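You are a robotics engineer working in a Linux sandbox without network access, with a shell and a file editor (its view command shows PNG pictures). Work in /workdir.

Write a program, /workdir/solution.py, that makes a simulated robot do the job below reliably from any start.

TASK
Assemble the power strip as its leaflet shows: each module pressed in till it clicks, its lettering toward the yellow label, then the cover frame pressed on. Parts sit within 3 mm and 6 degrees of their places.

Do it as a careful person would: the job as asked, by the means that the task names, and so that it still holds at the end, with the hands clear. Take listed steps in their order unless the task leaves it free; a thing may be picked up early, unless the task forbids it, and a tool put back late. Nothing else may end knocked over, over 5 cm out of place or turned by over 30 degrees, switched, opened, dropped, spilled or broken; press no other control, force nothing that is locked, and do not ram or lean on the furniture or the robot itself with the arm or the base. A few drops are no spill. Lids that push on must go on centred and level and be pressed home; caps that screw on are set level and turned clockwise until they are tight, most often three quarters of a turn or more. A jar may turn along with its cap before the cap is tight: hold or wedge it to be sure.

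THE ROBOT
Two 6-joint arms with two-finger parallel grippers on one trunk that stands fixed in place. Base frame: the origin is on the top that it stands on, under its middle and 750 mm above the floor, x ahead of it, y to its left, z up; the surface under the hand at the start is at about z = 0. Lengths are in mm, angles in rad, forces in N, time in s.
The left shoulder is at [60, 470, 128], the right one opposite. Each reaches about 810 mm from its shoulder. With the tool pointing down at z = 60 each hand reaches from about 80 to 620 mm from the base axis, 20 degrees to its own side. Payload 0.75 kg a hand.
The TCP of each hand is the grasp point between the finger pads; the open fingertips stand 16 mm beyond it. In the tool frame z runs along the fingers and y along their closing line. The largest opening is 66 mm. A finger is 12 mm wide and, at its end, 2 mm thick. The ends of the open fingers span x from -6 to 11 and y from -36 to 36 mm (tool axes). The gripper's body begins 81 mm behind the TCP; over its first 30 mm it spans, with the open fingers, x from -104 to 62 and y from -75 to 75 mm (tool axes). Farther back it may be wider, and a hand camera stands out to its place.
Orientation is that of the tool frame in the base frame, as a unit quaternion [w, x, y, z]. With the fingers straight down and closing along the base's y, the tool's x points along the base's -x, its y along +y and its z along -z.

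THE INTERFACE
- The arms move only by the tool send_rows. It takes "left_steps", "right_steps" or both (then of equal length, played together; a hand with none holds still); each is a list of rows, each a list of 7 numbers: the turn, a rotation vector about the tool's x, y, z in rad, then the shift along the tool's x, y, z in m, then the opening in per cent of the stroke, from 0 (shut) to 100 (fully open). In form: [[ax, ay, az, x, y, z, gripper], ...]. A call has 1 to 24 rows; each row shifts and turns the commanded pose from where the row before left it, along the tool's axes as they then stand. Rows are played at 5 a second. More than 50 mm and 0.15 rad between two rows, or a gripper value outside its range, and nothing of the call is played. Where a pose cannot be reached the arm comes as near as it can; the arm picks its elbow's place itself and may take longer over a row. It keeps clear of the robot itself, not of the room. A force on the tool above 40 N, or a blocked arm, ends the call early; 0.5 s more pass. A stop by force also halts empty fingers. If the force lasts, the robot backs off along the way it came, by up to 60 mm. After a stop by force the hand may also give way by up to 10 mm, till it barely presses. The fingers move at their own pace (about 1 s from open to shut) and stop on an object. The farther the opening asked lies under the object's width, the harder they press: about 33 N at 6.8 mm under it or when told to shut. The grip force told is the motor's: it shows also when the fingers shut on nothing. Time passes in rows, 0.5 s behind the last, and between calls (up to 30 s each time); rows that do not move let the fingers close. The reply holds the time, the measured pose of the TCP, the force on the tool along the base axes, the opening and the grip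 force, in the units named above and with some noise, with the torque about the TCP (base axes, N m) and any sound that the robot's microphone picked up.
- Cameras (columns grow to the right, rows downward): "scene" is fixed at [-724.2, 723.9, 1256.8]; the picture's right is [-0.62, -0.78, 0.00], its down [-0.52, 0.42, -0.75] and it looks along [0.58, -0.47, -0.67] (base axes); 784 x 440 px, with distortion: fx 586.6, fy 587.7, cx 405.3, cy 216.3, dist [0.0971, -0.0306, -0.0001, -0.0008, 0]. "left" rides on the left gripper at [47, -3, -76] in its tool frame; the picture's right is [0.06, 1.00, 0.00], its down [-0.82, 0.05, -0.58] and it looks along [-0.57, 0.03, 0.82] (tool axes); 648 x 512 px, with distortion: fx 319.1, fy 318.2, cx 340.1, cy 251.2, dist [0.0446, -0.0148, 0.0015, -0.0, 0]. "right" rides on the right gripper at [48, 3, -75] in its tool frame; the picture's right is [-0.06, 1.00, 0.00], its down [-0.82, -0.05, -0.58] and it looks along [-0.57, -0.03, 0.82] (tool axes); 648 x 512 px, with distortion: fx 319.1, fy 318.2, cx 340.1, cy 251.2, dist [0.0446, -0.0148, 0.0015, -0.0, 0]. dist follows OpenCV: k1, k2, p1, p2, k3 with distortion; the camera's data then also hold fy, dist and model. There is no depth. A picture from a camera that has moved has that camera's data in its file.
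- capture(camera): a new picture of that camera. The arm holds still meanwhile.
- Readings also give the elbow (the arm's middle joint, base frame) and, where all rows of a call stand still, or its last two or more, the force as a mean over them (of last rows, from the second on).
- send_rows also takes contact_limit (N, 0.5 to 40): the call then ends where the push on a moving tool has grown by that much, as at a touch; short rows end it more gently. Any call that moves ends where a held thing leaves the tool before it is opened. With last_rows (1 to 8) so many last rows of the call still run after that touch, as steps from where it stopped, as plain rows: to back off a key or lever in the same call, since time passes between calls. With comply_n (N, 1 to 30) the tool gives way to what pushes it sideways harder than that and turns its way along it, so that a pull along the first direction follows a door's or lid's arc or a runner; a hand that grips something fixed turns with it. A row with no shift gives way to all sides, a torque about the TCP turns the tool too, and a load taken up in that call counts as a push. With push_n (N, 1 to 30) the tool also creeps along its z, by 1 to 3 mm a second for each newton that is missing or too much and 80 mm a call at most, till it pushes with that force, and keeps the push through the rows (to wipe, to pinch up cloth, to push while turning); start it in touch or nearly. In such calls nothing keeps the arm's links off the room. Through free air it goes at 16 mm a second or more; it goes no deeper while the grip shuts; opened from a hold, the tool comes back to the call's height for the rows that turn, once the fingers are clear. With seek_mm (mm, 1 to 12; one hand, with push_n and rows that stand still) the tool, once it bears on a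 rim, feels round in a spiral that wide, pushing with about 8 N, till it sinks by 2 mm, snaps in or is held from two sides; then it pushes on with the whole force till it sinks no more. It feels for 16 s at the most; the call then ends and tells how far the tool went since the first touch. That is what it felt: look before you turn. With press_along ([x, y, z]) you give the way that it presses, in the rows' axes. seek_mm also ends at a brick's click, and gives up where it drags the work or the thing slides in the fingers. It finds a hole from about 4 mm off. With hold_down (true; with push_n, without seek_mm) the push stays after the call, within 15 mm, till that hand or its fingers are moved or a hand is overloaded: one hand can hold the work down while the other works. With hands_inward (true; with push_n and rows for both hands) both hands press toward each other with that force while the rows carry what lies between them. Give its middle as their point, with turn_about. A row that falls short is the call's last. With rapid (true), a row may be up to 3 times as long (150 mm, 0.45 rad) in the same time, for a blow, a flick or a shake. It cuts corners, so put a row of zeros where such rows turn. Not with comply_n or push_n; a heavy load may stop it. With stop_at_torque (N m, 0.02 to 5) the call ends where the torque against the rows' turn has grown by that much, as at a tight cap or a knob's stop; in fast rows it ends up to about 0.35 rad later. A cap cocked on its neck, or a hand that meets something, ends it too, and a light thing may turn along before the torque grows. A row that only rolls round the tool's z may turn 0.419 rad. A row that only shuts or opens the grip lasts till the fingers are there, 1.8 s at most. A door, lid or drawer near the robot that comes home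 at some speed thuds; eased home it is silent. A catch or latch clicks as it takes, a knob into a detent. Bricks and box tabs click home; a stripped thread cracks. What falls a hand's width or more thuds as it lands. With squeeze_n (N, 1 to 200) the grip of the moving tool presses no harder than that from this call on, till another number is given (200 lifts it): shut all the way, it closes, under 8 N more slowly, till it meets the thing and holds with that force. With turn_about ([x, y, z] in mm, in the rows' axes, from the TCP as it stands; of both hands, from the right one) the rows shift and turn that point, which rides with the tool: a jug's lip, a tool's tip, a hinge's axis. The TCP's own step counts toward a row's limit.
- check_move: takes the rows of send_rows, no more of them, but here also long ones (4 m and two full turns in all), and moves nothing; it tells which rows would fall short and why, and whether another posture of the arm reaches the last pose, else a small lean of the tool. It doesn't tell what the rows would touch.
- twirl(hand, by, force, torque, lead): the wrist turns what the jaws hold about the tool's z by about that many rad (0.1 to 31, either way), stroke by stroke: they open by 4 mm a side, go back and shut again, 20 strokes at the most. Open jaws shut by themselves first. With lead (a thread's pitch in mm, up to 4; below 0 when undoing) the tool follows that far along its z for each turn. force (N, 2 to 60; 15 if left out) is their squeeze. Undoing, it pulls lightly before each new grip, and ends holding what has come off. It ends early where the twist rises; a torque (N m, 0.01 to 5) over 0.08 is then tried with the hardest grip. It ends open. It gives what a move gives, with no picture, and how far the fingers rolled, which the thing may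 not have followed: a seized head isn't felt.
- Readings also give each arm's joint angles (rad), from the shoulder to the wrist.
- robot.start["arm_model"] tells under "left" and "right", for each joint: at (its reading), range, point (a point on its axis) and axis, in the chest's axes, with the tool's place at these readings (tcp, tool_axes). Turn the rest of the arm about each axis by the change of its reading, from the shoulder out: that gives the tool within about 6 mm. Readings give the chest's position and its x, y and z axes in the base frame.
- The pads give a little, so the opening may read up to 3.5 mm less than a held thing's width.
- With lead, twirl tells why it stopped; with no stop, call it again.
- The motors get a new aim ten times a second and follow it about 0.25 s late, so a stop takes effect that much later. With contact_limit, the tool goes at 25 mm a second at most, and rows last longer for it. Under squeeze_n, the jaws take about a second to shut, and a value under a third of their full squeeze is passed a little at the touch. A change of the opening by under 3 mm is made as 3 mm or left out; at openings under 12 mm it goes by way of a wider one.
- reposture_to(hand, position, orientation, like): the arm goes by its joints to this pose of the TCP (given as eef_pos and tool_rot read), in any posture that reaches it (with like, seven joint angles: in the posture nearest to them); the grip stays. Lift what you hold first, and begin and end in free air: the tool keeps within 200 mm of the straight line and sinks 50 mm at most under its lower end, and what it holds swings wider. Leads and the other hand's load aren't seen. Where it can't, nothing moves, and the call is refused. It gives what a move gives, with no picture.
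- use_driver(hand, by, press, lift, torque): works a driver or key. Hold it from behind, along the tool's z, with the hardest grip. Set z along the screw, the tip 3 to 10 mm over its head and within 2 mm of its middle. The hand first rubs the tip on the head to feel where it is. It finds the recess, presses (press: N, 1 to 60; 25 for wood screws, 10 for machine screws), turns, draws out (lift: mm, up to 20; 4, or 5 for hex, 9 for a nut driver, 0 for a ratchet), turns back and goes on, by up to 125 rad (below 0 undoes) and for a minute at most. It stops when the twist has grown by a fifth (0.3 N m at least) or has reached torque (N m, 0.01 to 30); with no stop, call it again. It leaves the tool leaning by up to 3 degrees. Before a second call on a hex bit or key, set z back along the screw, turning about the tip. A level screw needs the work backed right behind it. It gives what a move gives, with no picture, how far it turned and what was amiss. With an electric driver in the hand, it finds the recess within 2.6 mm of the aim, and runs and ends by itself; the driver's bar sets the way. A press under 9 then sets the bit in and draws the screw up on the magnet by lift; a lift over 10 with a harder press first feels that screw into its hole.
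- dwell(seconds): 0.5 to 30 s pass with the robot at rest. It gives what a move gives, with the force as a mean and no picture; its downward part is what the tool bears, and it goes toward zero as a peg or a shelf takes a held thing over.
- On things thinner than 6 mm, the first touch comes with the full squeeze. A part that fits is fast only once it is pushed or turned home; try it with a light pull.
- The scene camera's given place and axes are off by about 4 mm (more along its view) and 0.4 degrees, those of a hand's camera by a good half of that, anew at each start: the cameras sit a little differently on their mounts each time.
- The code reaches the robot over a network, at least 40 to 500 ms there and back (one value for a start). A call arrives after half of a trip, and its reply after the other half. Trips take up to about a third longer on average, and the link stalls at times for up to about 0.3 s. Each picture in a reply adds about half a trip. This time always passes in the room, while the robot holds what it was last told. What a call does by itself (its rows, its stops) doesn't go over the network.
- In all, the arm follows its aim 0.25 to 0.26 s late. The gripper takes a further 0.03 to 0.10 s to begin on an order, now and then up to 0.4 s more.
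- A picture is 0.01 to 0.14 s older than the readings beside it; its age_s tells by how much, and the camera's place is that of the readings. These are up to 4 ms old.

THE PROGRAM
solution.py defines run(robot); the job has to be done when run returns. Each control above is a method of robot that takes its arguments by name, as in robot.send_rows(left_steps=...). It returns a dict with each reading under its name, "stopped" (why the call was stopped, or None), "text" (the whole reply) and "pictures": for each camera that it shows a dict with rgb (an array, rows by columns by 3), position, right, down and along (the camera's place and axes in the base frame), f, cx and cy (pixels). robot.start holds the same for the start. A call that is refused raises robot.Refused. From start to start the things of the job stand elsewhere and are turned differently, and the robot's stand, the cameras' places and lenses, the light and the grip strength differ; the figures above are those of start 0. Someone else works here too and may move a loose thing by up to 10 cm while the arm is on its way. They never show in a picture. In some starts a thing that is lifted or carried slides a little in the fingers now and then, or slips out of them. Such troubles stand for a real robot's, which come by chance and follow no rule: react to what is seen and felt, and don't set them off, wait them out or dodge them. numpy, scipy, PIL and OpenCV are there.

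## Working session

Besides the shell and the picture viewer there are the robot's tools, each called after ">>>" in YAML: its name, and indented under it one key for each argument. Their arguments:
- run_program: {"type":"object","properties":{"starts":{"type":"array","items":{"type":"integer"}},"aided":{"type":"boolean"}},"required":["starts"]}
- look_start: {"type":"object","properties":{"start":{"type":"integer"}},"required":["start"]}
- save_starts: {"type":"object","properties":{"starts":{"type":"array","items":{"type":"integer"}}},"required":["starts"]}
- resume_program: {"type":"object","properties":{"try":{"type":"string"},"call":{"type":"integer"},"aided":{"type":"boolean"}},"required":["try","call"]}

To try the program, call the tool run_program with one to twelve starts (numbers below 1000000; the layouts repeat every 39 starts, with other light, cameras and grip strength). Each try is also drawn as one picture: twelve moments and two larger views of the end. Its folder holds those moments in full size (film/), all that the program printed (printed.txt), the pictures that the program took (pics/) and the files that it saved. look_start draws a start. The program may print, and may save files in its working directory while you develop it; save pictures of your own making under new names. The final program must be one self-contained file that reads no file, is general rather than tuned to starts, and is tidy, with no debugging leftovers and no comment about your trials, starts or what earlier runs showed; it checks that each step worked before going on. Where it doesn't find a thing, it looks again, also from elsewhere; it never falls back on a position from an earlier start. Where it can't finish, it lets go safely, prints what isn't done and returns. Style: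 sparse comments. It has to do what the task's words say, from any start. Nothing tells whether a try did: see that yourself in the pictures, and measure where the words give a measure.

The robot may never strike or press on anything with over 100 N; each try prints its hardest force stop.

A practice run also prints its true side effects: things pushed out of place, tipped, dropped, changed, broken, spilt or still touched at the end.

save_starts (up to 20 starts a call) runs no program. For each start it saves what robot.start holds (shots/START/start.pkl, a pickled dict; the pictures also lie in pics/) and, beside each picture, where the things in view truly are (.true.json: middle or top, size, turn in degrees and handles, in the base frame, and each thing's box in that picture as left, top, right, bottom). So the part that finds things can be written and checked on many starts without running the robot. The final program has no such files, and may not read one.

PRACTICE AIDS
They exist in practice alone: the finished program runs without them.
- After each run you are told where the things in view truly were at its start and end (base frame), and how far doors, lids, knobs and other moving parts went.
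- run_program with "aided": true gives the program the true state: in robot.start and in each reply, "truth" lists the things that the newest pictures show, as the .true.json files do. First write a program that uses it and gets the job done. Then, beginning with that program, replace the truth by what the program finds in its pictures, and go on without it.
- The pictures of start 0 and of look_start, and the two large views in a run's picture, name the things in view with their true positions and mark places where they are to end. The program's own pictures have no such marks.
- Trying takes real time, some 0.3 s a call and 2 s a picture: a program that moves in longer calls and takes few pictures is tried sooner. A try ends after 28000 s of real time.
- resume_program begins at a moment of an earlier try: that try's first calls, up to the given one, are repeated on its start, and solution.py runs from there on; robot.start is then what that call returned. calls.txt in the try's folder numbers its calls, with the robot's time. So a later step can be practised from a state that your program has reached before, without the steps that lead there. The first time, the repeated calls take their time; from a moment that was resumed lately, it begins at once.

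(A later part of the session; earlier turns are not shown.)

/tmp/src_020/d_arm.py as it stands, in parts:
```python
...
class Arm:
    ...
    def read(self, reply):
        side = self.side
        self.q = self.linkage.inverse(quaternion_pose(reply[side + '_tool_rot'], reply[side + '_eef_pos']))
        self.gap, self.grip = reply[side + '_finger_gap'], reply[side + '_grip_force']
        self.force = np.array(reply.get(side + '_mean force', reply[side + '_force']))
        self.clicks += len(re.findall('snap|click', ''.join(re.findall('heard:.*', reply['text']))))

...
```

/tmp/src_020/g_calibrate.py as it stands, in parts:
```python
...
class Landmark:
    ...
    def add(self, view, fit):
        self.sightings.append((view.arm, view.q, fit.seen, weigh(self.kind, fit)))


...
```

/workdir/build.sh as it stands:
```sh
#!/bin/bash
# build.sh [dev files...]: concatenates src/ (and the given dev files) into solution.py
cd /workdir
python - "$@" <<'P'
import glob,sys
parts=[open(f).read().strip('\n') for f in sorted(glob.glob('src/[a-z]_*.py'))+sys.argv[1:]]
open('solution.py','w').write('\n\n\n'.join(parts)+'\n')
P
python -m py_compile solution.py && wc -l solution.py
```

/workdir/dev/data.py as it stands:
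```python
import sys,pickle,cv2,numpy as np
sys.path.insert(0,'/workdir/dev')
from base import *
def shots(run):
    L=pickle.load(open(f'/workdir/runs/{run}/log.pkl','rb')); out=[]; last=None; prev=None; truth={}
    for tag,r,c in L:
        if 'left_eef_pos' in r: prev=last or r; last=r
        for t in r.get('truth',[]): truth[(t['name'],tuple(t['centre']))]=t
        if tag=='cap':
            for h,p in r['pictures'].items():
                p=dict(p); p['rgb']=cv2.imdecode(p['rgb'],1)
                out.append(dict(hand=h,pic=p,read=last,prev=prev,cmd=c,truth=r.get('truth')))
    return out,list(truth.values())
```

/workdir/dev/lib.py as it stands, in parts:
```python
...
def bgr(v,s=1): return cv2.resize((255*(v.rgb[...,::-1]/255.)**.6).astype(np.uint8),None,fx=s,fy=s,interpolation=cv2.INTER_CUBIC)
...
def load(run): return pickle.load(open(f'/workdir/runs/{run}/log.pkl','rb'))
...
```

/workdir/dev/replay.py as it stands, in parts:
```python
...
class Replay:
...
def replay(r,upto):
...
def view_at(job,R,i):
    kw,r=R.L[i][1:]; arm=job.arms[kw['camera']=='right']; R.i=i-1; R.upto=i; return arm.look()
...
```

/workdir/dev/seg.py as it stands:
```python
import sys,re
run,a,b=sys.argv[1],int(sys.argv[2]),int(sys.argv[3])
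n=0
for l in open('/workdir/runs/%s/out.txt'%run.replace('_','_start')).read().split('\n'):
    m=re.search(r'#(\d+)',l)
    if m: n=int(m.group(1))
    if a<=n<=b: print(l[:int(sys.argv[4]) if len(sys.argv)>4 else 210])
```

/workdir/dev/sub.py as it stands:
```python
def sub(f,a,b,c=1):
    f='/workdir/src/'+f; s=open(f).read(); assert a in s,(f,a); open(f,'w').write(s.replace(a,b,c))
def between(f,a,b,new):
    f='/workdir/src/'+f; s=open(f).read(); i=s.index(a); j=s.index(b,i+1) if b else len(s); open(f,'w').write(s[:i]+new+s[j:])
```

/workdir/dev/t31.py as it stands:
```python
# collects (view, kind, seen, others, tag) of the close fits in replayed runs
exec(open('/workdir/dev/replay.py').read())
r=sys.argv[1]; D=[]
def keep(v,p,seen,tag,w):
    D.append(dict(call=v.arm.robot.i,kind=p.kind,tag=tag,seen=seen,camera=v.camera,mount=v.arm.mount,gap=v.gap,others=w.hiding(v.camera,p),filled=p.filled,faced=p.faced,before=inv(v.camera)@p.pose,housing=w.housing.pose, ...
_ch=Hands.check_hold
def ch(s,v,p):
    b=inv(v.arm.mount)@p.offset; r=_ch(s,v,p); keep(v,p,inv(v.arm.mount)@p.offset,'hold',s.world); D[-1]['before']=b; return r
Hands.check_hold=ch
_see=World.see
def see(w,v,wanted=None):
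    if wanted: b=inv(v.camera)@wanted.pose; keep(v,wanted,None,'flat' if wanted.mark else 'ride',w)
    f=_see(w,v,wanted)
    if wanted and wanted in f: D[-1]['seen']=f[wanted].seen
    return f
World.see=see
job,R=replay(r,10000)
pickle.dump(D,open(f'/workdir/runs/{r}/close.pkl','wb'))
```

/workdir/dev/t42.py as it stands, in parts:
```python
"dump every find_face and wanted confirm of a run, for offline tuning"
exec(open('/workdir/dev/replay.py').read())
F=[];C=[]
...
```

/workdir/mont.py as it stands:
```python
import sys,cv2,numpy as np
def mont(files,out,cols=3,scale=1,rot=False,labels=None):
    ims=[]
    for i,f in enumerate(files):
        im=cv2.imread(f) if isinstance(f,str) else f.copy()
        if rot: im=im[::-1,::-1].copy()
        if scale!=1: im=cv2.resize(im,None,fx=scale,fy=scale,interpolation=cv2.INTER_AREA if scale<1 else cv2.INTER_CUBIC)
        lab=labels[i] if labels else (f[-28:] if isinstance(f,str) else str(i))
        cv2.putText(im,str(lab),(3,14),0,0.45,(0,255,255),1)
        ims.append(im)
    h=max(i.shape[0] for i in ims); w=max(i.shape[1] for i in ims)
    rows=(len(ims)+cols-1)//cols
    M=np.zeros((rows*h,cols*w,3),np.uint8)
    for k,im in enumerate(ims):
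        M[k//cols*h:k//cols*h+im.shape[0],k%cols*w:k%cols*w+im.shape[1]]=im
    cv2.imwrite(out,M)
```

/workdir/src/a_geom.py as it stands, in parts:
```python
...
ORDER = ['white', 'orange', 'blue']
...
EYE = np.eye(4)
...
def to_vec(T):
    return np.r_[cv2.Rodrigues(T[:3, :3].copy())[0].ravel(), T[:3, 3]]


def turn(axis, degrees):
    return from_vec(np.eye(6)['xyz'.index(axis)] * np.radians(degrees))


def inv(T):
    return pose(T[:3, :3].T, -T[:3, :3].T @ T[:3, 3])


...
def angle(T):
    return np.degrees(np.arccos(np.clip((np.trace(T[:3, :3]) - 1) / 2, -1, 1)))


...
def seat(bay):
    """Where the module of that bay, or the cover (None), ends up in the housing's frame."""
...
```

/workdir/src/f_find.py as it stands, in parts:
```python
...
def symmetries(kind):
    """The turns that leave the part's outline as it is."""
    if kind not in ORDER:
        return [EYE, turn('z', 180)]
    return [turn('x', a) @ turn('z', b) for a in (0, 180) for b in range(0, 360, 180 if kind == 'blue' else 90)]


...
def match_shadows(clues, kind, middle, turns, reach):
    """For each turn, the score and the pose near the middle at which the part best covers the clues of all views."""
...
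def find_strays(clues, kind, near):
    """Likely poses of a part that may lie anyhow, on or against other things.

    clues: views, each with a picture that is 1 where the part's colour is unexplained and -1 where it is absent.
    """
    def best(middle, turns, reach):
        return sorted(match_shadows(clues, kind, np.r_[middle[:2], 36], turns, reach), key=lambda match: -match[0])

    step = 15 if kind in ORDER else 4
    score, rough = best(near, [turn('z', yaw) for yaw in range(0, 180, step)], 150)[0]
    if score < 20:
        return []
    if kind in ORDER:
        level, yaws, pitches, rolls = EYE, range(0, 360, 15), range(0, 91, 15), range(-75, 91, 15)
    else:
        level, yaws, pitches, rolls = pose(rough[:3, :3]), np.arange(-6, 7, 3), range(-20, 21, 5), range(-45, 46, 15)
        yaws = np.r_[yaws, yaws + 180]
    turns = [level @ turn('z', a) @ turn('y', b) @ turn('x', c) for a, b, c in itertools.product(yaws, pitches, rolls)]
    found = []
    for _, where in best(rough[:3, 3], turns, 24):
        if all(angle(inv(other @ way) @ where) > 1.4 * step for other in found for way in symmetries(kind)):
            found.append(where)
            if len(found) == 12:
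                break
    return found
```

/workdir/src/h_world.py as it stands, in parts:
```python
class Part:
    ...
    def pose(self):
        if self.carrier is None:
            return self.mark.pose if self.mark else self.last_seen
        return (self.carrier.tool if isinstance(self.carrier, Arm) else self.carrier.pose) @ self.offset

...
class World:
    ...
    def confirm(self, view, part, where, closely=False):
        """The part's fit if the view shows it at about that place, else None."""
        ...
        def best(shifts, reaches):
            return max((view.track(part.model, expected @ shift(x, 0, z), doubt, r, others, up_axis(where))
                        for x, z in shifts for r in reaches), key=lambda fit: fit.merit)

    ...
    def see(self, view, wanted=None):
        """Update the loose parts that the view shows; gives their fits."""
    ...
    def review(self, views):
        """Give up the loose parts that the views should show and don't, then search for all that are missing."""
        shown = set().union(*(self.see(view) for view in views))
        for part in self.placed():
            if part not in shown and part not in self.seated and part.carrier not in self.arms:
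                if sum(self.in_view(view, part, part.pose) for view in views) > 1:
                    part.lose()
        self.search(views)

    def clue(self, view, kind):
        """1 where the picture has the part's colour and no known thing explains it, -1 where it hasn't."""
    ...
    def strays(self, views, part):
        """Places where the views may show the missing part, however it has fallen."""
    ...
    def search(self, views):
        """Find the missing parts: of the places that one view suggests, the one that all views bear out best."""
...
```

```bash
cd /workdir; cat src/i_plan.py; cat dev/replay.py dev/trace.py dev/inject.py dev/hook.py dev/check.py
```

```text
HOVER = 42.0
MAX_TILT = 57
WAYS_UP = [EYE, turn('x', 180)] + [turn(axis, degrees) for axis in 'xy' for degrees in (90, -90)]


def grasp_set(kind):
    """Tool poses in the part's frame."""
    grasps = []
    for side in (0, 180):
        fingers = turn('z', side) @ shift(*-TIP)
        if kind == 'cover':
            grasps += [shift(x, 0, -3.0) @ turn('y', 180 + tilt) @ fingers
                       for x in range(-60, 61, 20) for tilt in (0, -12, 12, -25, 25)]
            continue
        for across, quarter, tilt in itertools.product((EYE, turn('z', 90), turn('x', 90)), range(0, 360, 90),
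                                                       (0, 12, 25, 38, 45, 52, 65, 78)):
            grasps.append(across @ turn('y', quarter + tilt) @ shift(0, 0, -4) @ fingers)
    return np.array(grasps)


def grip_width(kind, grasp):
    return SIZE[kind][int(np.argmax(abs(grasp[:3, 1])))]


def open_gap(kind, grasp):
    return min(grip_width(kind, grasp) + 18, STROKE)


def bite(part):
    """How far the fingertips reach onto the held part."""
    grasp = inv(part.offset)
    back = -grasp[:3, 2]
    return ((np.array(part.size) / 2 - np.sign(back) * apply(grasp, TIP)) / np.maximum(abs(back), 1e-3)).min()


def tilt_of(tools):
    return np.degrees(np.arccos(np.clip(-tools[..., 2, 2], -1, 1)))


def effort(arm, tools, rise=HOVER):
    """A cost for working at these tool poses; infinite where they or the way down to them are out of reach."""
    low, high = arm.posture(tools), arm.posture(raised(tools, rise))
    reached = arm.allows(low) & arm.allows(high) & (abs(low - high).max(-1) < 1)
    stretch = np.maximum(1.0 - np.minimum(low, high)[..., 2], 0)
    cost = (tilt_of(tools) / 45) ** 2 + 2 * stretch ** 2 + 0.02 * abs(low[..., 5])
    for q in arm.trouble:
        difference = (tools - arm.linkage.forward(q + arm.offsets))[..., :3, :]
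        cost += 2.5 * np.exp(-(difference ** 2).sum(-2) @ [2.5, 2.5, 2.5, 80 ** -2])
    return np.where(reached, cost, np.inf)


def crowding(arm, tools, spheres, solids, rise=HOVER):
    """A cost for the hand's nearness to things on the way down to these tool poses."""
    room = np.min([clearance(arm, arm.posture(raised(tools, z)), spheres, solids, -np.inf) for z in (0, rise / 2, rise)], 0)
    return np.where((room > 2) & (clearance(arm, arm.posture(tools), spheres, []) > 1.5),
                    np.maximum(1 - room / 14, 0) ** 2 * 1.5, np.inf)


def free_places(world, part):
    """Resting poses on bare table, with room around them."""
    solids = world.solids(part)
    spots = np.array([(x, y, 10.0) for x in range(90, 400, 20) for y in range(-360, 361, 20)])
    room = np.min([solid.distance(spots) for solid in solids], 0)
    bare = cv2.erode(world.bare, np.ones((25, 25), np.uint8))
    cell = np.rint((spots[:, :2] - [PLAN_X[0, 0], PLAN_Y[0, 0]]) / CELL).astype(int)
    room[(bare[cell[:, 0], cell[:, 1]] < 0) & (np.min([abs(spots[:, 1]) - 240, spots[:, 0] - 190], 0) > 0)] = 0
    room = np.minimum(room, 90) - 0.02 * abs(spots[:, 1])
    chosen = []
    while room.max() > 38 and len(chosen) < 30:
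        chosen.append(spots[room.argmax()])
        room[np.linalg.norm(spots - chosen[-1], axis=1) < 65] = 0
    ways = WAYS_UP[:1] if part.kind == 'cover' else WAYS_UP
    places = [resting(part.kind, shift(*spot) @ turn('z', yaw) @ way)
              for spot in chosen for way in ways for yaw in range(0, 360, 15 if part.kind == 'cover' else 30)]
    if part.kind == 'cover':
        rim = load_spheres(EYE, part.size)[:, :3]
        places = [T for T in places if min(solid.distance(apply(T, rim)).min() for solid in solids) > 12]
    return places


def plan_move(world, part, goal, detours=False):
    """The cheapest chain of picks and puts that takes the part to the goal.

    Gives its cost and its first step: the arm, the grasp, and where to put the part (None for the goal).
    """
    grasps, solids, held = grasp_set(part.kind), world.solids(part), part.carrier in world.arms
    if held:
        grasps = np.concatenate([[inv(part.offset)], grasps])
    places = np.array([part.pose, goal] + (free_places(world, part) if detours else []))
    upward = places[:, 2, :3]
    usable = (upward @ grasps[:, :3, 2].T < -np.cos(np.radians(MAX_TILT))) & (abs(upward @ grasps[:, :3, 1].T) < 0.6)
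    usable[1] &= abs(grasps[:, 1, 1]) > 0.9
    p, g = np.nonzero(usable)
    cost = np.full((len(places), 2, len(grasps)), np.inf)
    for a, arm in enumerate(world.arms):
        cost[p, a, g] = effort(arm, places[p] @ grasps[g])
    cost[1] *= 2.5
    cost[2:] += np.where(places[2:, 2, 3] > 15, 1.0, 0)[:, None, None]
    # The camera should look along the housing, and see the part's face.
    ahead = goal @ grasps @ shift(-70, 0, 0)
    cost[1] += abs(apply(inv(world.housing.pose), ahead[:, :3, 3])[:, 0]) / 400
    cost[1] += (grasps @ world.arms[0].mount)[:, 2, 3] < 55
    cost += abs(grasps[:, 0, 3] + grasps[:, 0, :3] @ TIP) / 60 * (part.kind == 'cover')
    if held:
        cost[0] = np.inf
        cost[0, world.arms.index(part.carrier), 0] = 0
        cost[1, :, 0] += 0 if part.faced else np.inf
    gaps = np.array([open_gap(part.kind, grasp) for grasp in grasps])
    checked, best = {0} if held else set(), (np.inf, None)
    while True:
        togo = np.where(np.arange(len(places)) == 1, 0, np.inf)
        for _ in range(4):
            holding = (cost + togo[:, None, None]).min(0)
            togo = np.minimum(togo, (cost + holding).min((1, 2)) + 2)
        if not np.isfinite(togo[0]):
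            break
        chain, steps = [0], []
        while chain[-1] != 1 and len(chain) < 6:
            a, g = np.unravel_index((cost[chain[-1]] + holding).argmin(), holding.shape)
            chain.append(int((cost[:, a, g] + togo).argmin()))
            steps.append((world.arms[a], grasps[g], None if chain[-1] == 1 else places[chain[-1]]))
        if checked.issuperset(chain):
            best = togo[0], steps[0]
            break
        for p in set(chain) - checked:
            checked.add(p)
            for (a, arm), gap in itertools.product(enumerate(world.arms), set(gaps)):
                g = np.flatnonzero(np.isfinite(cost[p, a]) & (gaps == gap))
                if len(g):
                    cost[p, a, g] += crowding(arm, places[p] @ grasps[g], hand_spheres(gap), solids)
    return best if detours or best[0] < 5 else plan_move(world, part, goal, True)


def pressing_spot(part, bay, attempt):
    """In the housing's frame, as low as when home: the part's middle, then its higher side or the cover's ends."""
    half = np.array(part.size) / 2
    if bay is None:
        aside = [(0, -70, 70)[attempt], 0]
    else:
        aside = np.clip(-100 * part.offset[:2, 2], 8 - half[:2], half[:2] - 8) * (attempt > 0)
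    return shift(*apply(part.offset, half * UP)[:2] + aside, seat(bay)[2, 3] + half[2])


def plan_press(world, spot, gap):
    """The arm and tool pose for pressing on a spot of the housing's, the fingers across it if they are open."""
    solids, options = world.solids(world.housing, *world.fitted()), []
    tools = np.array([spot @ pointing_down(0, 0, 0, yaw, tilt) @ shift(*-TIP)
                      for yaw in range(0, 360, 180 if gap else 15) for tilt in (0, -12, 12, -25, 25)])
    for arm in world.arms:
        cost = 3 * effort(arm, tools) + 0.1 * abs(arm.posture(tools) - arm.q).sum(1)
        reached = np.isfinite(cost)
        if reached.any():
            cost[reached] += crowding(arm, tools[reached], hand_spheres(gap), solids)
        options.append((cost.min(), arm, tools[cost.argmin()]))
    cost, arm, tool = min(options, key=lambda option: option[0])
    if not np.isfinite(cost):
        raise Failed('no hand can press there')
    return arm, tool


def plan_look(world, target, facing=None, avoid=(), distances=(170, 240)):
    """The arm and tool pose for a clear look at a point, from the side that facing points to if given."""
    solids, spheres, options = world.solids(), hand_spheres(STROKE), []
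    boxes = [Solid(where, size) for where, size in world.hiding(EYE, None)] + robot_solids(world.arms)
    boxes = [box for box in boxes if box.distance(target) > 1]
    for arm in [arm for arm in world.arms if not world.load(arm)]:
        tools = []
        for yaw, tilt, off_axis, far in itertools.product(range(0, 360, 15), (-20, 0, 20), (12, 38), distances):
            T = pointing_down(0, 0, 0, yaw, tilt)
            sight = turn('y', -off_axis)[:3, 2] * far
            tools.append(shift(*target - apply(T, arm.mount[:3, 3] + sight)) @ T)
        tools = np.array(tools)
        q, eyes = arm.posture(tools), (tools @ arm.mount)[:, :3, 3]
        far = np.linalg.norm(eyes - target, axis=1)
        back = (eyes - target) / far[:, None]
        cost = far / 200 + 0.15 * abs(q - arm.q).sum(1) - 3 * back @ (UP if facing is None else facing)
        for eye in avoid:
            cost += 3 * np.exp(-(np.linalg.norm(eyes - eye, axis=1) / 90) ** 2)
        sights = target + back[:, None] * np.linspace(22, 170, 20)[:, None]
        good = arm.allows(q) & (back[:, 2] > 0.55) & (np.min([box.distance(sights).min(1) for box in boxes], 0) > 5)
        good[good] = clearance(arm, q[good], spheres, solids) > 18
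        options += [(c, arm, T) for c, T in zip(cost[good], tools[good])]
    return min(options, key=lambda option: option[0])[1:] if options else None

"""Replays a logged run through the current code till the calls differ; then gives the job's state."""
exec(open('/workdir/dev/lib.py').read())
class Done(BaseException): pass
class Replay:
    class Refused(Exception): pass
    def __init__(s,run,upto): s.L=load(run); s.start=unpack(s.L[0][2]); s.i=0; s.upto=upto
    def __getattr__(s,name):
        def call(**kw):
            s.i+=1
            if s.i>s.upto or s.L[s.i][0]!=name: raise Done()
            return unpack(s.L[s.i][2])
        return call
def replay(r,upto):
    R=Replay(r,upto); box=[]; init=Job.__init__
    def keep(s,robot): init(s,robot); box.append(s)
    Job.__init__=keep
    try: run(R)
    except Done: pass
    Job.__init__=init
    if R.i<=upto: print('diverged at',R.i)
    return box[0],R
def view_at(job,R,i):
    kw,r=R.L[i][1:]; arm=job.arms[kw['camera']=='right']; R.i=i-1; R.upto=i; return arm.look()
def show(job,v,s=1.0):
    im=bgr(v,s); W=job.world
    for p in W.placed(): draw(v,p.model,inv(v.camera)@p.pose,im,s,others=W.hiding(v.camera,p))
    return im
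OUT=[]
ROBOT=[None]
def say(*a): OUT.append(' '.join(str(x) for x in a))
def dv(T): return (to_vec(T)*[57.3,57.3,57.3,1,1,1]).round(1)
def N(): return '#%d'%(len(ROBOT[0].log)-1)
def traced(cls, name, after=None, before=None):
    f=getattr(cls,name)
    def g(self,*a,**k):
        m=before(self,*a,**k) if before else None
        try: r=f(self,*a,**k)
        except Exception as e:
            if name in ('advance','survey','withdraw','recover'): say(N(),'TROUBLE',type(e).__name__,e)
            raise
        if after: after(self,r,*a,**k)
        return r
    setattr(cls,name,g)
def truth(kinds):
    return [(t['name'][:2],*[int(c) for c in t['centre']],int(t['yaw']),t['tilt']) for t in ROBOT[0].truth or [] if t['name'][:2] in kinds and 'yaw' in t]
def near_truth(part,T):
    c=[t for t in truth([{'housing':'st'}.get(part.kind,part.kind[:2])])]
    return min(c,key=lambda t:np.linalg.norm(np.array(t[1:4])-T[:3,3])) if c else None
def _send(a,r,rows,**k):
    n=notes(ROBOT[0].last['text'])
    if n or r or k: say('  ',N(),a.side[0],r and r[:90],n,'F',a.force,'z %.1f'%a.tool[2,3])
traced(Arm,'send',_send)
traced(Arm,'bear',lambda a,r,f: say('   bear',f,'F',a.force.round(),'z %.1f'%a.tool[2,3]))
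_ch=Hands.check_hold
def ch(s,view,part):
    o=part.offset; r=_ch(s,view,part); say('  ',N(),'hold',r,dv(inv(o)@part.offset),'gap',view.gap,'rel',dv(inv(s.world.housing.pose)@part.pose) if not s.world.housing.missing else '',near_truth(part,part.pose)); return r
Hands.check_hold=ch
traced(World,'see',lambda w,r,v,*k: say('  ',N(),'see',' '.join('%s%.2f'%(p.kind[0],f.quality) for p,f in r.items())))
traced(World,'search',lambda w,r,v: say('  ',N(),'search',len(v),'missing',[p.kind for p in w.parts if p.missing]))
traced(World,'lodged',lambda w,r,p,b: say('  ',N(),'lodged',r,dv(inv(seat(b))@p.offset)) if p.carrier is w.housing else 0)
traced(Hands,'pick',None,lambda s,a,p,g: say(N(),'PICK',p.kind,a.side,p.pose[:3,3].round(),'tilt',tilt_of(p.pose@g).round(),'faced',p.faced))
traced(Hands,'put',None,lambda s,a,p,T: say(N(),'PUT',p.kind,T[:3,3].round(),'tilt',tilt_of(T@inv(p.offset)).round()))
traced(Hands,'insert',None,lambda s,a,p,b: say(N(),'INSERT',p.kind,b,'tilt',tilt_of(s.world.housing.pose@inv(p.offset)).round()))
traced(Hands,'press',lambda s,r,p,*k,**kk: say(N(),'PRESSED',r))
traced(Hands,'inspect',lambda s,r,p: say(N(),'INSPECTED',p.kind,p.faced))
traced(Hands,'find',None,lambda s,p: say(N(),'FIND',p.kind))
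for _n in ('advance','withdraw','recover'): traced(Job,_n)
traced(Hands,'survey')
traced(World,'adopt',lambda w,r,p,T,fits: say('  ',N(),'ADOPT',p.kind,T[:3,3].round(),'lean %.0f'%angle(inv(levelled(T))@T),'up',up_axis(T),'faced',p.faced,['%.2f'%f.quality for v,f in fits],near_truth(p,T)) if p.last_seen is not None and len(ROBOT[0].log)>40 else 0)
_run=run
def run(robot):
    robot=ROBOT[0]=Logger(robot); t=time.time()
    try: _run(robot)
    except Exception: say(traceback.format_exc()); print(traceback.format_exc().split("\n")[-2])
    say('real %.0f cpu %.0f'%(time.time()-t,time.process_time()))
    robot.save(); open('out.txt','w').write('\n'.join(OUT))

RNG=np.random.default_rng(int(time.time())); DONE=set()
_ins=Hands.insert
def ins(s,arm,part,bay):
    if bay not in DONE and RNG.random()<DROP:
        DONE.add(bay); H=s.world.housing.pose
        for _ in range(200):
            x=RNG.uniform(-110,110) if bay is not None else RNG.uniform(-50,50)
            T=H@shift(x,RNG.uniform(-32,32),RNG.uniform(52,66) if bay is not None else 50)@turn('z',RNG.uniform(-70,70)*RNG.choice([.1,1]))@inv(part.offset)
            q=arm.posture(T)
            if arm.allows(q) and clearance(arm,q,np.vstack([hand_spheres(66),load_spheres(part.offset,part.size)]),s.world.solids())[0]>8: break
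        s.travel(arm,T); say(N(),'INJECT DROP'); arm.set_gap(66); raise Failed('injected')
    return _ins(s,arm,part,bay)
Hands.insert=ins
DROP=.8
import pickle, traceback, time
np.set_printoptions(precision=2, suppress=True, linewidth=170)
class Logger:
    def __init__(s, robot):
        s.r=robot; s.start=robot.start; s.Refused=robot.Refused; s.log=[('start',{},s.pack(robot.start))]; s.last=robot.start; s.truth=robot.start.get('truth')
    def pack(s, r):
        r=dict(r)
        if r.get('pictures'):
            r['pictures']={c:{k:(cv2.imencode('.png',v)[1] if k=='rgb' else v) for k,v in p.items()} for c,p in r['pictures'].items()}
        return r
    def __getattr__(s, name):
        def call(**kw):
            r=getattr(s.r,name)(**kw); s.log.append((name,kw,s.pack(r)))
            if 'time_s' in r and 'left_eef_pos' in r: s.last=r
            if r.get('truth'): s.truth=r['truth']
            return r
        return call
    def save(s): pickle.dump(s.log,open('log.pkl','wb'))
def notes(text): return [l for l in text.split('\n') if not l.startswith(('left_','right_','chest','time_s')) and 'joints allow' not in l and 'stops so far' not in l and not l.startswith('stopped')]
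"end state of aided runs from the newest truth in the log that has each bay filled"
import sys,glob,pickle,numpy as np
BAYS=[('wh',-94),('wh',-48),('or',-2),('wh',44),('bl',79.5),('bl',104.5),('co',0)]
def verdict(d):
    L=pickle.load(open(d+'/log.pkl','rb')); got={}
    H=None
    for _,_,rep in L:
        T=rep.get('truth') or []
        H=next((t for t in T if t['name'].startswith('strip')),H)
        if not H: continue
        c,s=np.cos(np.radians(H['yaw'])),np.sin(np.radians(H['yaw']))
        for t in T:
            if 'yaw' not in t: continue
            e=np.subtract(t['centre'],H['centre']); x,y=c*e[0]+s*e[1],c*e[1]-s*e[0]
            for k,(n,bx) in enumerate(BAYS):
                if t['name'][:2]==n and np.hypot(x-bx,y)<8 and e[2]<35: got[k]=(np.linalg.norm([x-bx,y,e[2]-(21 if n=='co' else 14)]),abs((t['yaw']-H['yaw']+180)%360-180),t['tilt'])
    return got
if __name__=='__main__':
    for d in sorted(sum((glob.glob('/workdir/runs/%s_start*'%n) for n in sys.argv[1:]),[])):
        g=verdict(d); bad={k:g.get(k) for k in range(7) if k not in g or g[k][0]>2.5 or g[k][1]>4 or g[k][2]>4}
        if bad: print(d.split('/')[-1],'BAD',bad)
```

```bash
cd /workdir; cat dev/lib.py; cat dev/t46.py; cat dev/t45.py; python dev/seg.py 020_32 290 400 200
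```

```text
import sys,glob,pickle
exec(''.join(open(f).read() for f in sorted(glob.glob('/workdir/src/[a-z]_*.py'))))
sys.path.insert(0,'/workdir'); sys.path.insert(0,'/workdir/dev')
from mont import mont
from data import shots
np.set_printoptions(precision=2,suppress=True,linewidth=170)
def bgr(v,s=1): return cv2.resize((255*(v.rgb[...,::-1]/255.)**.6).astype(np.uint8),None,fx=s,fy=s,interpolation=cv2.INTER_CUBIC)
def draw(v,model,seen,im=None,s=1,col=(0,0,255),others=()):
    if im is None: im=bgr(v,s)
    i=v.visible(model,seen,others)
    for x,y in (v.project(apply(seen,model.points[i]))+.5)*s-.5: cv2.circle(im,(int(round(x)),int(round(y))),1 if s>1.5 else 0,col,-1)
    return im
def tpose(t):
    T=shift(*t['centre'])@turn('z',t['yaw'])
    return T@turn('y',90) if t['tilt'] else T
def kind(t):
    return {'st':'housing','wh':'white','or':'orange','bl':'blue','co':'cover','po':'leaflet'}.get(t['name'][:2])
import json
class FakeRobot:
    def __init__(s,st): s.start=pickle.load(open(f'/workdir/shots/{st}/start.pkl','rb'))
def layout(st):
    T={}
    for c in ['scene','left','right']:
        for t in json.load(open(f'/workdir/shots/{st}/pics/000_{c}.true.json'))['things']:
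            if 'size' in t and kind(t): T[(t['name'],tuple(t['centre']))]=t
    return list(T.values())
def leaflet_foot(t): return shift(*t['centre'][:2],0)@turn('z',t['yaw']+90)@shift(-96.5,0,0)
def unpack(r):
    r=dict(r)
    if r.get('pictures'): r['pictures']={c:{k:(cv2.imdecode(v,1) if k=='rgb' else v) for k,v in p.items()} for c,p in r['pictures'].items()}
    return r
def load(run): return pickle.load(open(f'/workdir/runs/{run}/log.pkl','rb'))
def views(run):
    "arms and the hand views of a logged run"
    L=load(run)
    class R: start=unpack(L[0][2])
    arms={s:Arm(R,s) for s in ('left','right')}; V=[]
    for i,(n,kw,r) in enumerate(L):
        if 'left_eef_pos' in r:
            for a in arms.values(): a.read(r)
        if n=='capture' and kw['camera']!='scene':
            R.capture=staticmethod(lambda camera: unpack(r)); v=arms[kw['camera']].look(); v.call=i; v.truth=r.get('truth'); V.append(v)
    return list(arms.values()),V
RUNS8=[f'008_start{s}' for s in (0,1,3,5,8,11,13,15,22,25,26,27)]
def commands(run):
    "per send_rows call: index, side, commanded joints (end), measured joints, reply, kwargs"
    L=load(run)
    class R: start=unpack(L[0][2])
    arms={s:Arm(R,s) for s in ('left','right')}; C={s:a.linkage.forward(a.q) for s,a in arms.items()}; out=[]
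    for i,(n,kw,r) in enumerate(L):
        if n=='capture' and kw['camera']!='scene':
            a=arms[kw['camera']]; p=r['pictures'][a.side]; u,_,v=np.linalg.svd(np.c_[p['right'],p['down'],p['along']])
            out.append((i,a.side,a.linkage.inverse(C[a.side]),a.linkage.inverse(pose(u@v,p['position'])@inv(a.given_mount)),None,None))
        if n!='send_rows': continue
        s='left' if 'left_steps' in kw else 'right'; a=arms[s]; a.read(r)
        for row in kw[s+'_steps']: C[s]=C[s]@from_vec(np.r_[row[:3],np.array(row[3:6])*1000])
        if r['stopped'] or 'push_n' in kw or 'commanded pose is now' in r['text']: C[s]=a.linkage.forward(a.q)
        out.append((i,s,a.linkage.inverse(C[s]),a.q,r,kw))
    return out
def pic(run,i,s=1):
    r=unpack(load(run)[i][2]); return bgr(View(list(r['pictures'].values())[0]),s)
def caps(run): return [i for i,(n,_,_) in enumerate(load(run)) if n=='capture']
def close(runs,pick):
    "close views with their fits (dev/t31.py)"
    out=[]
    for r in runs:
        L=load(r)
        for d in pickle.load(open(f'/workdir/runs/{r}/close.pkl','rb')):
            if pick(d):
                rep=unpack(L[d['call']][2]); v=View(list(rep['pictures'].values())[0]); v.mask_fingers(inv(d['mount']),d['gap']); v.truth=rep.get('truth'); d['run']=r; out.append((v,d))
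    return out
R16=[f'016_start{s}' for s in (0,1,3,5,6,7)]
"convergence of module fits from perturbed starts"
__name__='x'; exec(open('/workdir/dev/t45.py').read())
D=data(lambda f:f['kind']=='blue' and f['fit'] and f['faced'] and f['riding'])
rng=np.random.default_rng(0); out={}; ims=[]
for v,f in D:
    k=f['kind']; m=MODELS[k]; fm=lambda x:(v.face_match(k,x.seen) or 0)
    allf=[v.track(m,s@from_vec(rng.normal(size=6)*[.02,.02,.02,1,1,3]),spread(4,4),r,f['others']) for s in (f['fit'][0],inv(f['camera'])@f['where']) for r in (0,6) for _ in range(6)]
    ref=max(allf,key=lambda x:x.quality+fm(x))
    print(f['run'][9:],f['call'],'q %.2f face %.2f'%(ref.quality,fm(ref)),'z %.1f'%((inv(f['housing'])@f['camera']@ref.seen)[2,3]-14),'pred off',(to_vec(inv(ref.seen)@inv(f['camera'])@f['where'])*[57,57,57,1,1,1]).round(1))
    for _ in range(6):
        e=ref.seen@from_vec(rng.normal(size=6)*[.025,.025,.02,1.5,1.5,2])
        F={(r,z):v.track(m,e@shift(0,0,z),spread(4,4),r,f['others']) for r in (0,6,20) for z in (0,-4,4)}
        for name,keys in (('0,20',[(0,0),(20,0)]),('0,6,20',[(0,0),(6,0),(20,0)]),('0,6',[(0,0),(6,0)]),('all',list(F))):
            for kn,key in (('merit',lambda x:x.merit),('qual',lambda x:x.quality),('face',lambda x:x.quality+fm(x)),('near',lambda x:x.merit*(1-.01*distance(x.seen,e)))):
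                out.setdefault((name,kn),[]).append(distance(max((F[q] for q in keys),key=key).seen,ref.seen)>3)
for k,x in out.items(): print(k,np.mean(x).round(3))
exec(open('/workdir/dev/lib.py').read())
def data(pick,runs='020*'):
    D=[]
    for p in sorted(glob.glob(f'/workdir/runs/{runs}/faces.pkl')):
        r=p.split('/')[-2]; L=load(r)
        for f in pickle.load(open(p,'rb'))[1]:
            if pick(f) and L[f['call']][0]=='capture':
                rep=unpack(L[f['call']][2]); v=View(list(rep['pictures'].values())[0]); v.mask_fingers(inv(f['mount']),f['gap']); f['run']=r; v.truth=rep['truth']; D.append((v,f))
    return D
if __name__=='__main__':
  ims=[]
  for v,f in data(lambda f:f['riding'] and f['call'] in(227,232,248),'020_start24'):
    m=MODELS[f['kind']]; e=inv(f['camera'])@f['where']; im=bgr(v,3); draw(v,m,e,im,3,(0,0,255),f['others']); draw(v,m,f['fit'][0],im,3,(0,255,0),f['others'])
    c=(v.project(e[:3,3])*3).astype(int); ims.append(im[max(c[1]-200,0):c[1]+200,c[0]-250:c[0]+250])
    for r in (0,6,20):
      for z in (-4,0,4):
        x=v.track(m,e@shift(0,0,z),spread(4,4),r,f['others']); print(f['call'],r,z,round(x.quality,2),x.count,(to_vec(inv(e)@x.seen)*[57,57,57,1,1,1]).round(1))
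  mont(ims,'/workdir/v/a.png',3,1)
#290 PRESSED True
#290 PICK cover right [364. -22.   6.] tilt 0.0 faced True
   #293 see c0.76
   #295 see c0.68
   #301 hold True [ 0.1 -0.3 -0.2  0.5  1.5  0.3] gap 57.0 rel [ -0.1  -0.6  -2.9  36.1 108.3  34.5] ('co', 370, -25, 49, -91, 1)
#301 INSERT cover None tilt 0.0
   #302 r stopped in row 5 (right hand): the held thing left the tool; the commanded pose is now the [] F [ 6.56 17.69 -0.18] z 98.3
#302 TROUBLE Failed the right arm stopped in row 5 (right hand): the held thing left the tool; the commanded pose is now the measured one
#303 FIND cover
   #310 see h0.54
   #310 see 
   #310 search 2 missing ['cover']
   #313 see h0.54
   #313 see 
   #313 see 
   #313 search 3 missing ['cover']
   #339 see h0.54
   #339 see 
   #339 see 
   #339 see h0.51
   #339 see 
   #339 see 
   #339 see 
   #339 see 
   #339 see h0.50
   #339 see h0.51
   #339 see h0.52
   #339 see 
   #339 see 
   #339 search 13 missing ['cover']
#339 TROUBLE Failed the cover is not to be found
#339 FIND cover
   #346 see 
   #346 see 
   #346 search 2 missing ['housing', 'cover']
   #349 see 
   #349 see 
   #349 see 
   #349 search 3 missing ['housing', 'cover']
   #374 see 
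   #374 see 
   #374 see 
   #374 see 
   #374 see 
   #374 see 
   #374 see 
   #374 see 
   #374 see 
   #374 see 
   #374 see 
   #374 see 
   #374 ADOPT housing [254.   9.  15.] lean 0 up 2 faced True ['0.57', '0.55', '0.53', '0.53'] ('st', 260, 7, 15, -88, 0)
   #374 ADOPT cover [262.   9.  37.] lean 13 up 2 faced True ['0.56', '0.61', '0.68', '0.61', '0.61', '0.54', '0.55', '0.60', '0.51', '0.59'] ('co', 268, 8, 42, -89, 15)
   #374 search 12 missing []
   #374 lodged False [-15.2  -0.8  -0.7   0.    8.4   5.3]
#374 PICK cover left [262.  10.  41.] tilt 15.0 faced True
   #378 see h0.56 c0.66
   #380 see h0.71 c0.67
   #386 hold True [-0.2  0.1  0.3 -0.3  0.1  0.3] gap 57.0 rel [-15.4   0.1  -0.5   1.5   7.8  74. ] ('co', 268, 7, 88, -89, 16)
#386 INSERT cover None tilt 0.0
   #388 hold True [-0.1 -0.  -0.   0.   0.1 -0.1] gap 57.0 rel [-0.1 -0.  -0.3 -0.4 -1.2 69.3] ('co', 258, 8, 83, -89, 0)
   #388 see h0.68
   #391 hold True [ 0.1 -0.   0.   0.1  0.  -0.1] gap 57.0 rel [ 0.5 -0.2  0.2  0.3  1.  47.2] ('co', 261, 8, 61, -88, 0)
   #391 see h0.69
   #395 hold True [ 0.3 -0.  -0.  -0.1  0.   0. ] gap 57.0 rel [ 0.1  0.1 -0.1  0.7  0.9 27. ] ('co', 260, 7, 42, -89, 0)
   #395 see h0.68
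   #397 lodged True [0. 0. 0. 0. 0. 3.]
   #400 see h0.67 c0.83
   #400 lodged True [ 0.2 -0.1 -0.2 -0.2 -0.   1.4]
   bear 14 F [-1.  3. 12.] z 60.7
   bear 18 F [-4.  9. 14.] z 60.6
   bear 22 F [ 0. -1. 21.] z 60.4
```

```bash
cd /workdir; cat > dev/state.py <<'E'
"""state(run, upto, src): the job as that older code had it at that call, with today's classes; cached."""
import os
exec(open('/workdir/dev/replay.py').read())
def state(r,upto,src=None):
    f=f'/tmp/state_{r}_{upto}.pkl'
    if not os.path.exists(f):
        A={'__name__':'old'}; code=open('/workdir/dev/lib.py').read().replace('/workdir/src',src or '/tmp/src_'+r[:3])
        exec(code,A); exec(open('/workdir/dev/replay.py').read().replace("exec(open('/workdir/dev/lib.py').read())",''),A)
        job,R=A['replay'](r,upto); seen=set()
        def conv(o):
            if id(o) in seen: return
            seen.add(id(o))
            if isinstance(o,(list,tuple)): [conv(x) for x in o]
            elif type(o).__module__=='old' and type(o).__name__!='Replay':
                o.__class__=globals()[type(o).__name__]; conv(list(o.__dict__.values()))
        conv(job)
        for a in job.arms: a.robot=None
        job.variation=None
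        pickle.dump(job,open(f,'wb'))
    job=pickle.load(open(f,'rb')); R=Replay(r,10**6); R.i=upto
    for a in job.arms: a.robot=R
    return job,R
def views_from(job,R,a,b):
    V=[]
    for i in range(a,b+1):
        n,kw,rep=R.L[i]
        if 'left_eef_pos' in rep and n!='capture':
            for arm in job.arms: arm.read(rep)
        if n=='capture': V.append(view_at(job,R,i)); V[-1].call=i; V[-1].truth=rep.get('truth')
    return V
E
cat > dev/t47.py <<'E'
exec(open('/workdir/dev/state.py').read())
job,R=state('020_start32',303); W=job.world
V=views_from(job,R,304,313); print([v.call for v in V],W.cover.missing,W.cover.fallen,W.cover.last_seen[:3,3],W.housing.pose[:3,3])
clues=[(v,W.clue(v,'cover')) for v in V]
mont([bgr(v) for v in V]+[cv2.cvtColor(((c+1)*127).astype(np.uint8),cv2.COLOR_GRAY2BGR) for v,c in clues],'/workdir/v/a.png',3,.7)
for T in find_strays(clues,'cover',W.cover.last_seen[:3,3]): print((to_vec(inv(W.housing.pose@seat(None))@T)*[57,57,57,1,1,1]).round(0))
print(sorted(((round(s),T[:3,3].round(),round(angle(T))) for s,T in match_shadows(clues,'cover',np.r_[W.cover.last_seen[:2,3],36],[turn('z',y) for y in range(0,180,4)],150)),key=lambda m:-m[0])[:6])
E
time OMP_NUM_THREADS=1 python dev/t47.py
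```

```text
[306, 310, 313] True True [249.99   9.07  85.46] [254.58   9.2   15.  ]
[(-12, array([100., 159.,  66.]), 120), (-20, array([109., 159.,  66.]), 116), (-23, array([100., 156.,  66.]), 124), (-42, array([103., 159.,  66.]), 112), (-46, array([262.,  12.,  46.]), 92), (-56, array([100., 153.,  66.]), 128)]
real	1m31.525s
user	1m31.077s
sys	0m0.367s
```

View /workdir/v/a.png

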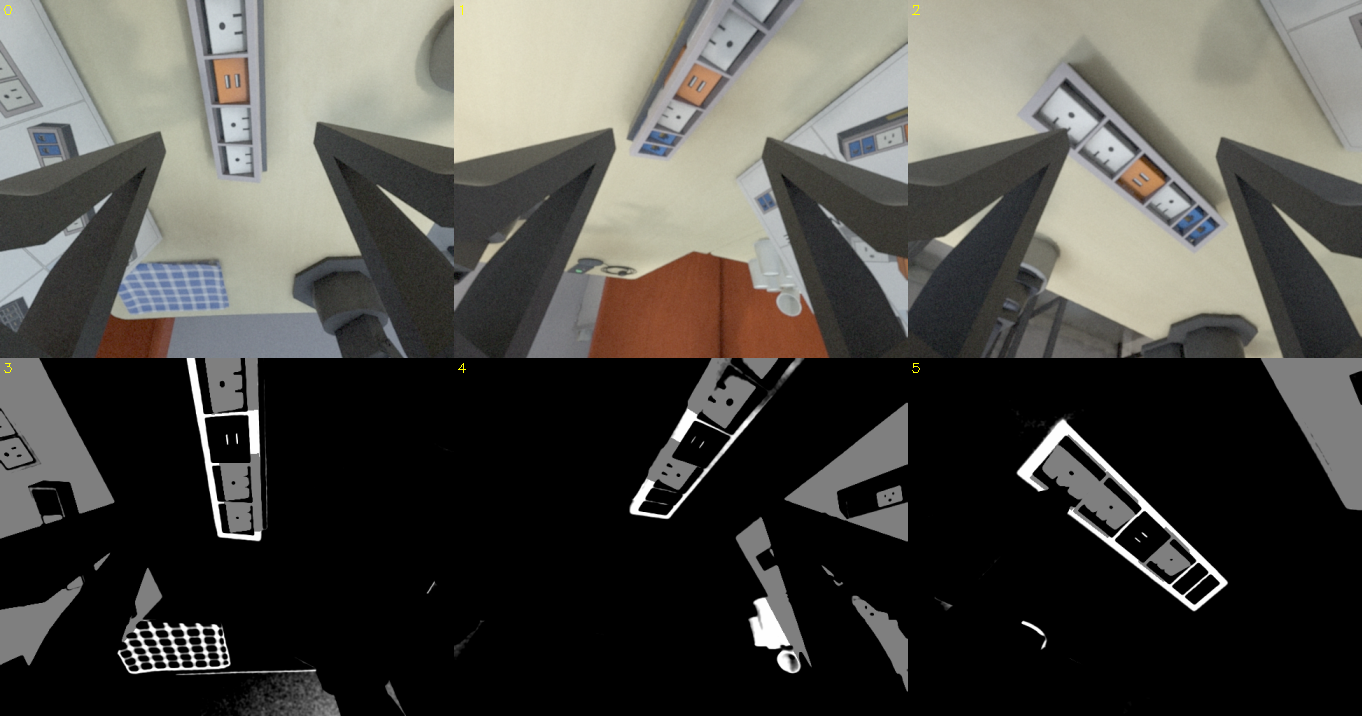

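```bash
cd /workdir; cat > dev/t47.py <<'E'
exec(open('/workdir/dev/state.py').read())
import time
job,R=state('020_start32',303); W=job.world
V=views_from(job,R,304,313)
for n in (2,3):
  for neg in (-1,-.5,-.25):
    clues=[(v,np.maximum(W.clue(v,'cover'),neg)) for v in V[:n]]
    t=time.time()
    print(n,neg,sorted(((round(s),T[:3,3].round(),round(angle(T))) for s,T in match_shadows(clues,'cover',np.r_[W.cover.last_seen[:2,3],36],[turn('z',y) for y in range(0,180,4)],150)),key=lambda m:-m[0])[:3])
    for T in find_strays(clues,'cover',W.cover.last_seen[:3,3])[:4]: print('   ',(to_vec(inv(W.housing.pose@seat(None))@T)*[57,57,57,1,1,1]).round(0))
    print(time.time()-t)
E
time OMP_NUM_THREADS=1 python dev/t47.py; cat dev/t28.py
```

```text
2 -1 [(-10, array([262.,  12.,  46.]), 92), (-12, array([100., 159.,  66.]), 120), (-20, array([109., 159.,  66.]), 116)]
0.4450805187225342
2 -0.5 [(207, array([262.,  12.,  46.]), 92), (86, array([262.,  12.,  51.]), 88), (12, array([265.,  -3.,  26.]), 96)]
    [   0.  -23. -177.   -3.    7.   10.]
    [-15.  23. 173. -18.   8.   0.]
    [  -0.   -0. -179.   -3.    7.   10.]
    [ -8.   0. 176. -12.   8.   5.]
2.379894733428955
2 -0.25 [(329, array([262.,  12.,  46.]), 92), (240, array([262.,  12.,  51.]), 88), (172, array([262.,  12.,  46.]), 96)]
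    [   0.  -23. -177.   -3.    7.   10.]
    [-15.  23. 173. -18.   8.   0.]
    [  -0.   -0. -179.    0.    7.   10.]
    [ -0. -10.  -3. -18.   8.   5.]
2.379966974258423
3 -1 [(-12, array([100., 159.,  66.]), 120), (-20, array([109., 159.,  66.]), 116), (-23, array([100., 156.,  66.]), 124)]
0.6237926483154297
3 -0.5 [(355, array([262.,  12.,  46.]), 92), (178, array([262.,  12.,  41.]), 88), (70, array([262.,  12.,  46.]), 96)]
    [   0.  -23. -177.    0.    7.    5.]
    [  -0.   -0. -179.   -3.    7.   10.]
    [ -7.  23. 174.  -6.   8.   5.]
    [   0.  -46. -173.   -3.   10.   10.]
3.4066288471221924
3 -0.25 [(572, array([262.,  12.,  46.]), 92), (438, array([262.,  12.,  41.]), 88), (344, array([262.,  12.,  46.]), 96)]
    [   0.  -23. -177.    0.    7.    5.]
    [ -7.  23. 174.  -6.   8.   5.]
    [   8.    0. -179.   -6.    8.    5.]
    [   0.  -46. -173.   -3.   10.   10.]
3.2319698333740234
exec(open('/workdir/dev/lib.py').read()); import time
arms,V=views('015_start0'); W=World(arms); S=V[:10]
for a in arms: a.mount=next(m for m in (fit_mount(v) for v in S if v.arm is a) if m is not None)
for v in V: v.mask_fingers(inv(v.arm.mount),v.gap)
W.get_bearings(S); W.search(S)
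p=min((p for p in W.modules if p.kind=='white'),key=lambda p:np.linalg.norm(p.pose[:3,3]-[245,-213,13])); p.ride(W.housing,shift(-30,20,40)); p.lose()
U=[v for v in V if v.call in (45,48)]; t=time.time(); W.review(U); print(time.time()-t,p.missing or (p.pose.round(2),p.faced))



print(p.fallen,W.housing.missing,[q.missing for q in W.parts])
for T in find_strays([(v,W.clue(v,'white')) for v in U],'white',p.last_seen[:3,3])[:5]: print(T[:3,3],T[2,:3],[W.in_view(v,p,T) for v in U])
for T in W.strays(U,p)[:6]: print(T[:3,3],T[2,:3],[f and f.quality for f in [W.confirm(v,p,T) for v in U]],W.has_room(p,T))
T=find_strays([(v,W.clue(v,'white')) for v in U],'white',p.last_seen[:3,3])[0]; ims=[]
for v in U:
    seen=inv(v.camera)@T; o=W.hiding(v.camera,p); c=v.project(seen[:3,3]).astype(int)
    for reach in (None,10,4,0):
        if reach is not None: f=v.track(p.model,seen,spread(8,5),reach,o,2); seen=f.seen; print(reach,f.quality,f.count,(v.camera@seen)[:3,3])
        im=draw(v,p.model,seen,s=2,others=o); ims.append(im[2*c[1]-130:2*c[1]+130,2*c[0]-130:2*c[0]+130])
mont(ims,'/workdir/v/a.png',4,1)
real	0m13.564s
user	0m13.351s
sys	0m0.163s
```

```bash
cd /workdir; cat > /tmp/e9.py <<'E'
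exec(open('/workdir/dev/sub.py').read())
between('f_find.py',"    step = 15 if kind in ORDER else 4\n","    found = []\n",'''    step = 15 if kind in ORDER else 4
    if kind not in ORDER:
        # Thin rails never match well in so coarse a search.
        clues = [(view, np.maximum(clue, -0.4)) for view, clue in clues]
    score, rough = best(near, [turn('z', yaw) for yaw in range(0, 180, step)], 150)[0]
    if score < 20:
        return []
    if kind in ORDER:
        level, yaws, pitches, rolls = EYE, range(0, 360, 15), range(0, 91, 15), range(-75, 91, 15)
    else:
        level, yaws, pitches, rolls = pose(rough[:3, :3]), range(-6, 7, 2), range(-20, 21, 4), range(-60, 61, 15)
    turns = [level @ turn('z', a) @ turn('y', b) @ turn('x', c) for a, b, c in itertools.product(yaws, pitches, rolls)]
''')
sub('f_find.py',"""            if len(found) == 12:
                break
    return found""","""            if len(found) == 12:
                break
    return found if kind in ORDER else [where @ way for where in found[:6] for way in symmetries(kind)]""")
sub('h_world.py',"""        shown = set().union(*(self.see(view) for view in views))
""","""        shown = set().union(*(self.see(view) for view in views))
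        if self.cover.missing and self.cover.fallen:
            shown.add(self.housing)  # the cover may lie on it
""")
E
cat dev/sub.py; python /tmp/e9.py; sed -n 190,220p src/f_find.py
cat > dev/t47.py <<'E'
exec(open('/workdir/dev/state.py').read())
import time
for n in (2,3):
    job,R=state('020_start32',303); W=job.world
    V=views_from(job,R,304,313)[:n]; t=time.time()
    for T in W.strays(V,W.cover): print('   ',(to_vec(inv(W.housing.pose@seat(None))@T)*[57,57,57,1,1,1]).round(0),[f and round(f.quality,2) for f in (W.confirm(v,W.cover,T) for v in V)])
    W.review(V); print(W.cover.missing or to_vec(inv(seat(None))@W.cover.offset)*[57,57,57,1,1,1],time.time()-t)
E
time OMP_NUM_THREADS=1 python dev/t47.py
```

```text
def sub(f,a,b,c=1):
    f='/workdir/src/'+f; s=open(f).read(); assert a in s,(f,a); open(f,'w').write(s.replace(a,b,c))
def between(f,a,b,new):
    f='/workdir/src/'+f; s=open(f).read(); i=s.index(a); j=s.index(b,i+1) if b else len(s); open(f,'w').write(s[:i]+new+s[j:])
    """Likely poses of a part that may lie anyhow, on or against other things.

    clues: views, each with a picture that is 1 where the part's colour is unexplained and -1 where it is absent.
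    """
    def best(middle, turns, reach):
        return sorted(match_shadows(clues, kind, np.r_[middle[:2], 36], turns, reach), key=lambda match: -match[0])

    step = 15 if kind in ORDER else 4
    if kind not in ORDER:
        # Thin rails never match well in so coarse a search.
        clues = [(view, np.maximum(clue, -0.4)) for view, clue in clues]
    score, rough = best(near, [turn('z', yaw) for yaw in range(0, 180, step)], 150)[0]
    if score < 20:
        return []
    if kind in ORDER:
        level, yaws, pitches, rolls = EYE, range(0, 360, 15), range(0, 91, 15), range(-75, 91, 15)
    else:
        level, yaws, pitches, rolls = pose(rough[:3, :3]), range(-6, 7, 2), range(-20, 21, 4), range(-60, 61, 15)
    turns = [level @ turn('z', a) @ turn('y', b) @ turn('x', c) for a, b, c in itertools.product(yaws, pitches, rolls)]
    found = []
    for _, where in best(rough[:3, 3], turns, 24):
        if all(angle(inv(other @ way) @ where) > 1.4 * step for other in found for way in symmetries(kind)):
            found.append(where)
            if len(found) == 12:
                break
    return found if kind in ORDER else [where @ way for where in found[:6] for way in symmetries(kind)]

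    [ -6.  19. 177.  -3.   7.  10.] [None, np.float64(0.54)]
    [ -1.  26. 176.  -5.   8.   7.] [np.float64(0.5), np.float64(0.53)]
    [-17.   0.  -0.  -2.   8.   7.] [np.float64(0.61), np.float64(0.57)]
    [ -6.  19. 177.  -3.   7.  10.] [np.float64(0.5), np.float64(0.54)]
    [-11.  -2.  -1.   1.   6.   9.] [np.float64(0.57), None]
    [-22.  14. 173. -27.  10. -12.] [np.float64(0.55), None]
    [ -9. -14.  -4. -26.  10. -11.] [np.float64(0.55), None]
[-16.43  -0.01  -0.43  -0.68   7.71   6.12] 19.53490686416626
    [-16.  -0.  -0.   0.   8.   5.] [np.float64(0.61), np.float64(0.57), np.float64(0.57)]
    [-17.   0.  -0.  -2.   8.   7.] [np.float64(0.61), np.float64(0.57), np.float64(0.57)]
    [-16.  -0.  -1.  -0.   7.   7.] [np.float64(0.61), np.float64(0.56), np.float64(0.57)]
    [ -6.  19. 177.  -3.   7.  10.] [np.float64(0.5), np.float64(0.54), None]
    [-11.  -2.  -1.   1.   6.   9.] [np.float64(0.57), None, np.float64(0.54)]
    [-16.  -0.  -1.  -0.   7.   7.] [np.float64(0.61), np.float64(0.56), np.float64(0.57)]
    [-11.  -2.  -1.   1.   6.   9.] [np.float64(0.57), None, np.float64(0.54)]
    [-16.  -0.  -1.  -0.   7.   7.] [np.float64(0.61), np.float64(0.57), np.float64(0.57)]
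    [ -6.  19. 177.  -3.   7.  10.] [np.float64(0.5), np.float64(0.54), None]
    [  -3.  -20. -177.   13.   12.   -3.] [None, np.float64(0.56), None]
    [-17.   0.  -0.  -2.   8.   7.] [np.float64(0.61), np.float64(0.56), np.float64(0.57)]
    [-16.  -0.  -1.  -0.   7.   7.] [np.float64(0.61), np.float64(0.56), np.float64(0.57)]
[-16.38  -0.06  -0.49  -0.41   7.71   6.25] 31.551950693130493
real	0m52.051s
user	0m51.734s
sys	0m0.236s
```

```bash
cd /workdir; ./build.sh dev/hook.py dev/trace.py; rm -rf /tmp/src_021; cp -r src /tmp/src_021
```

```text
1958 solution.py
```

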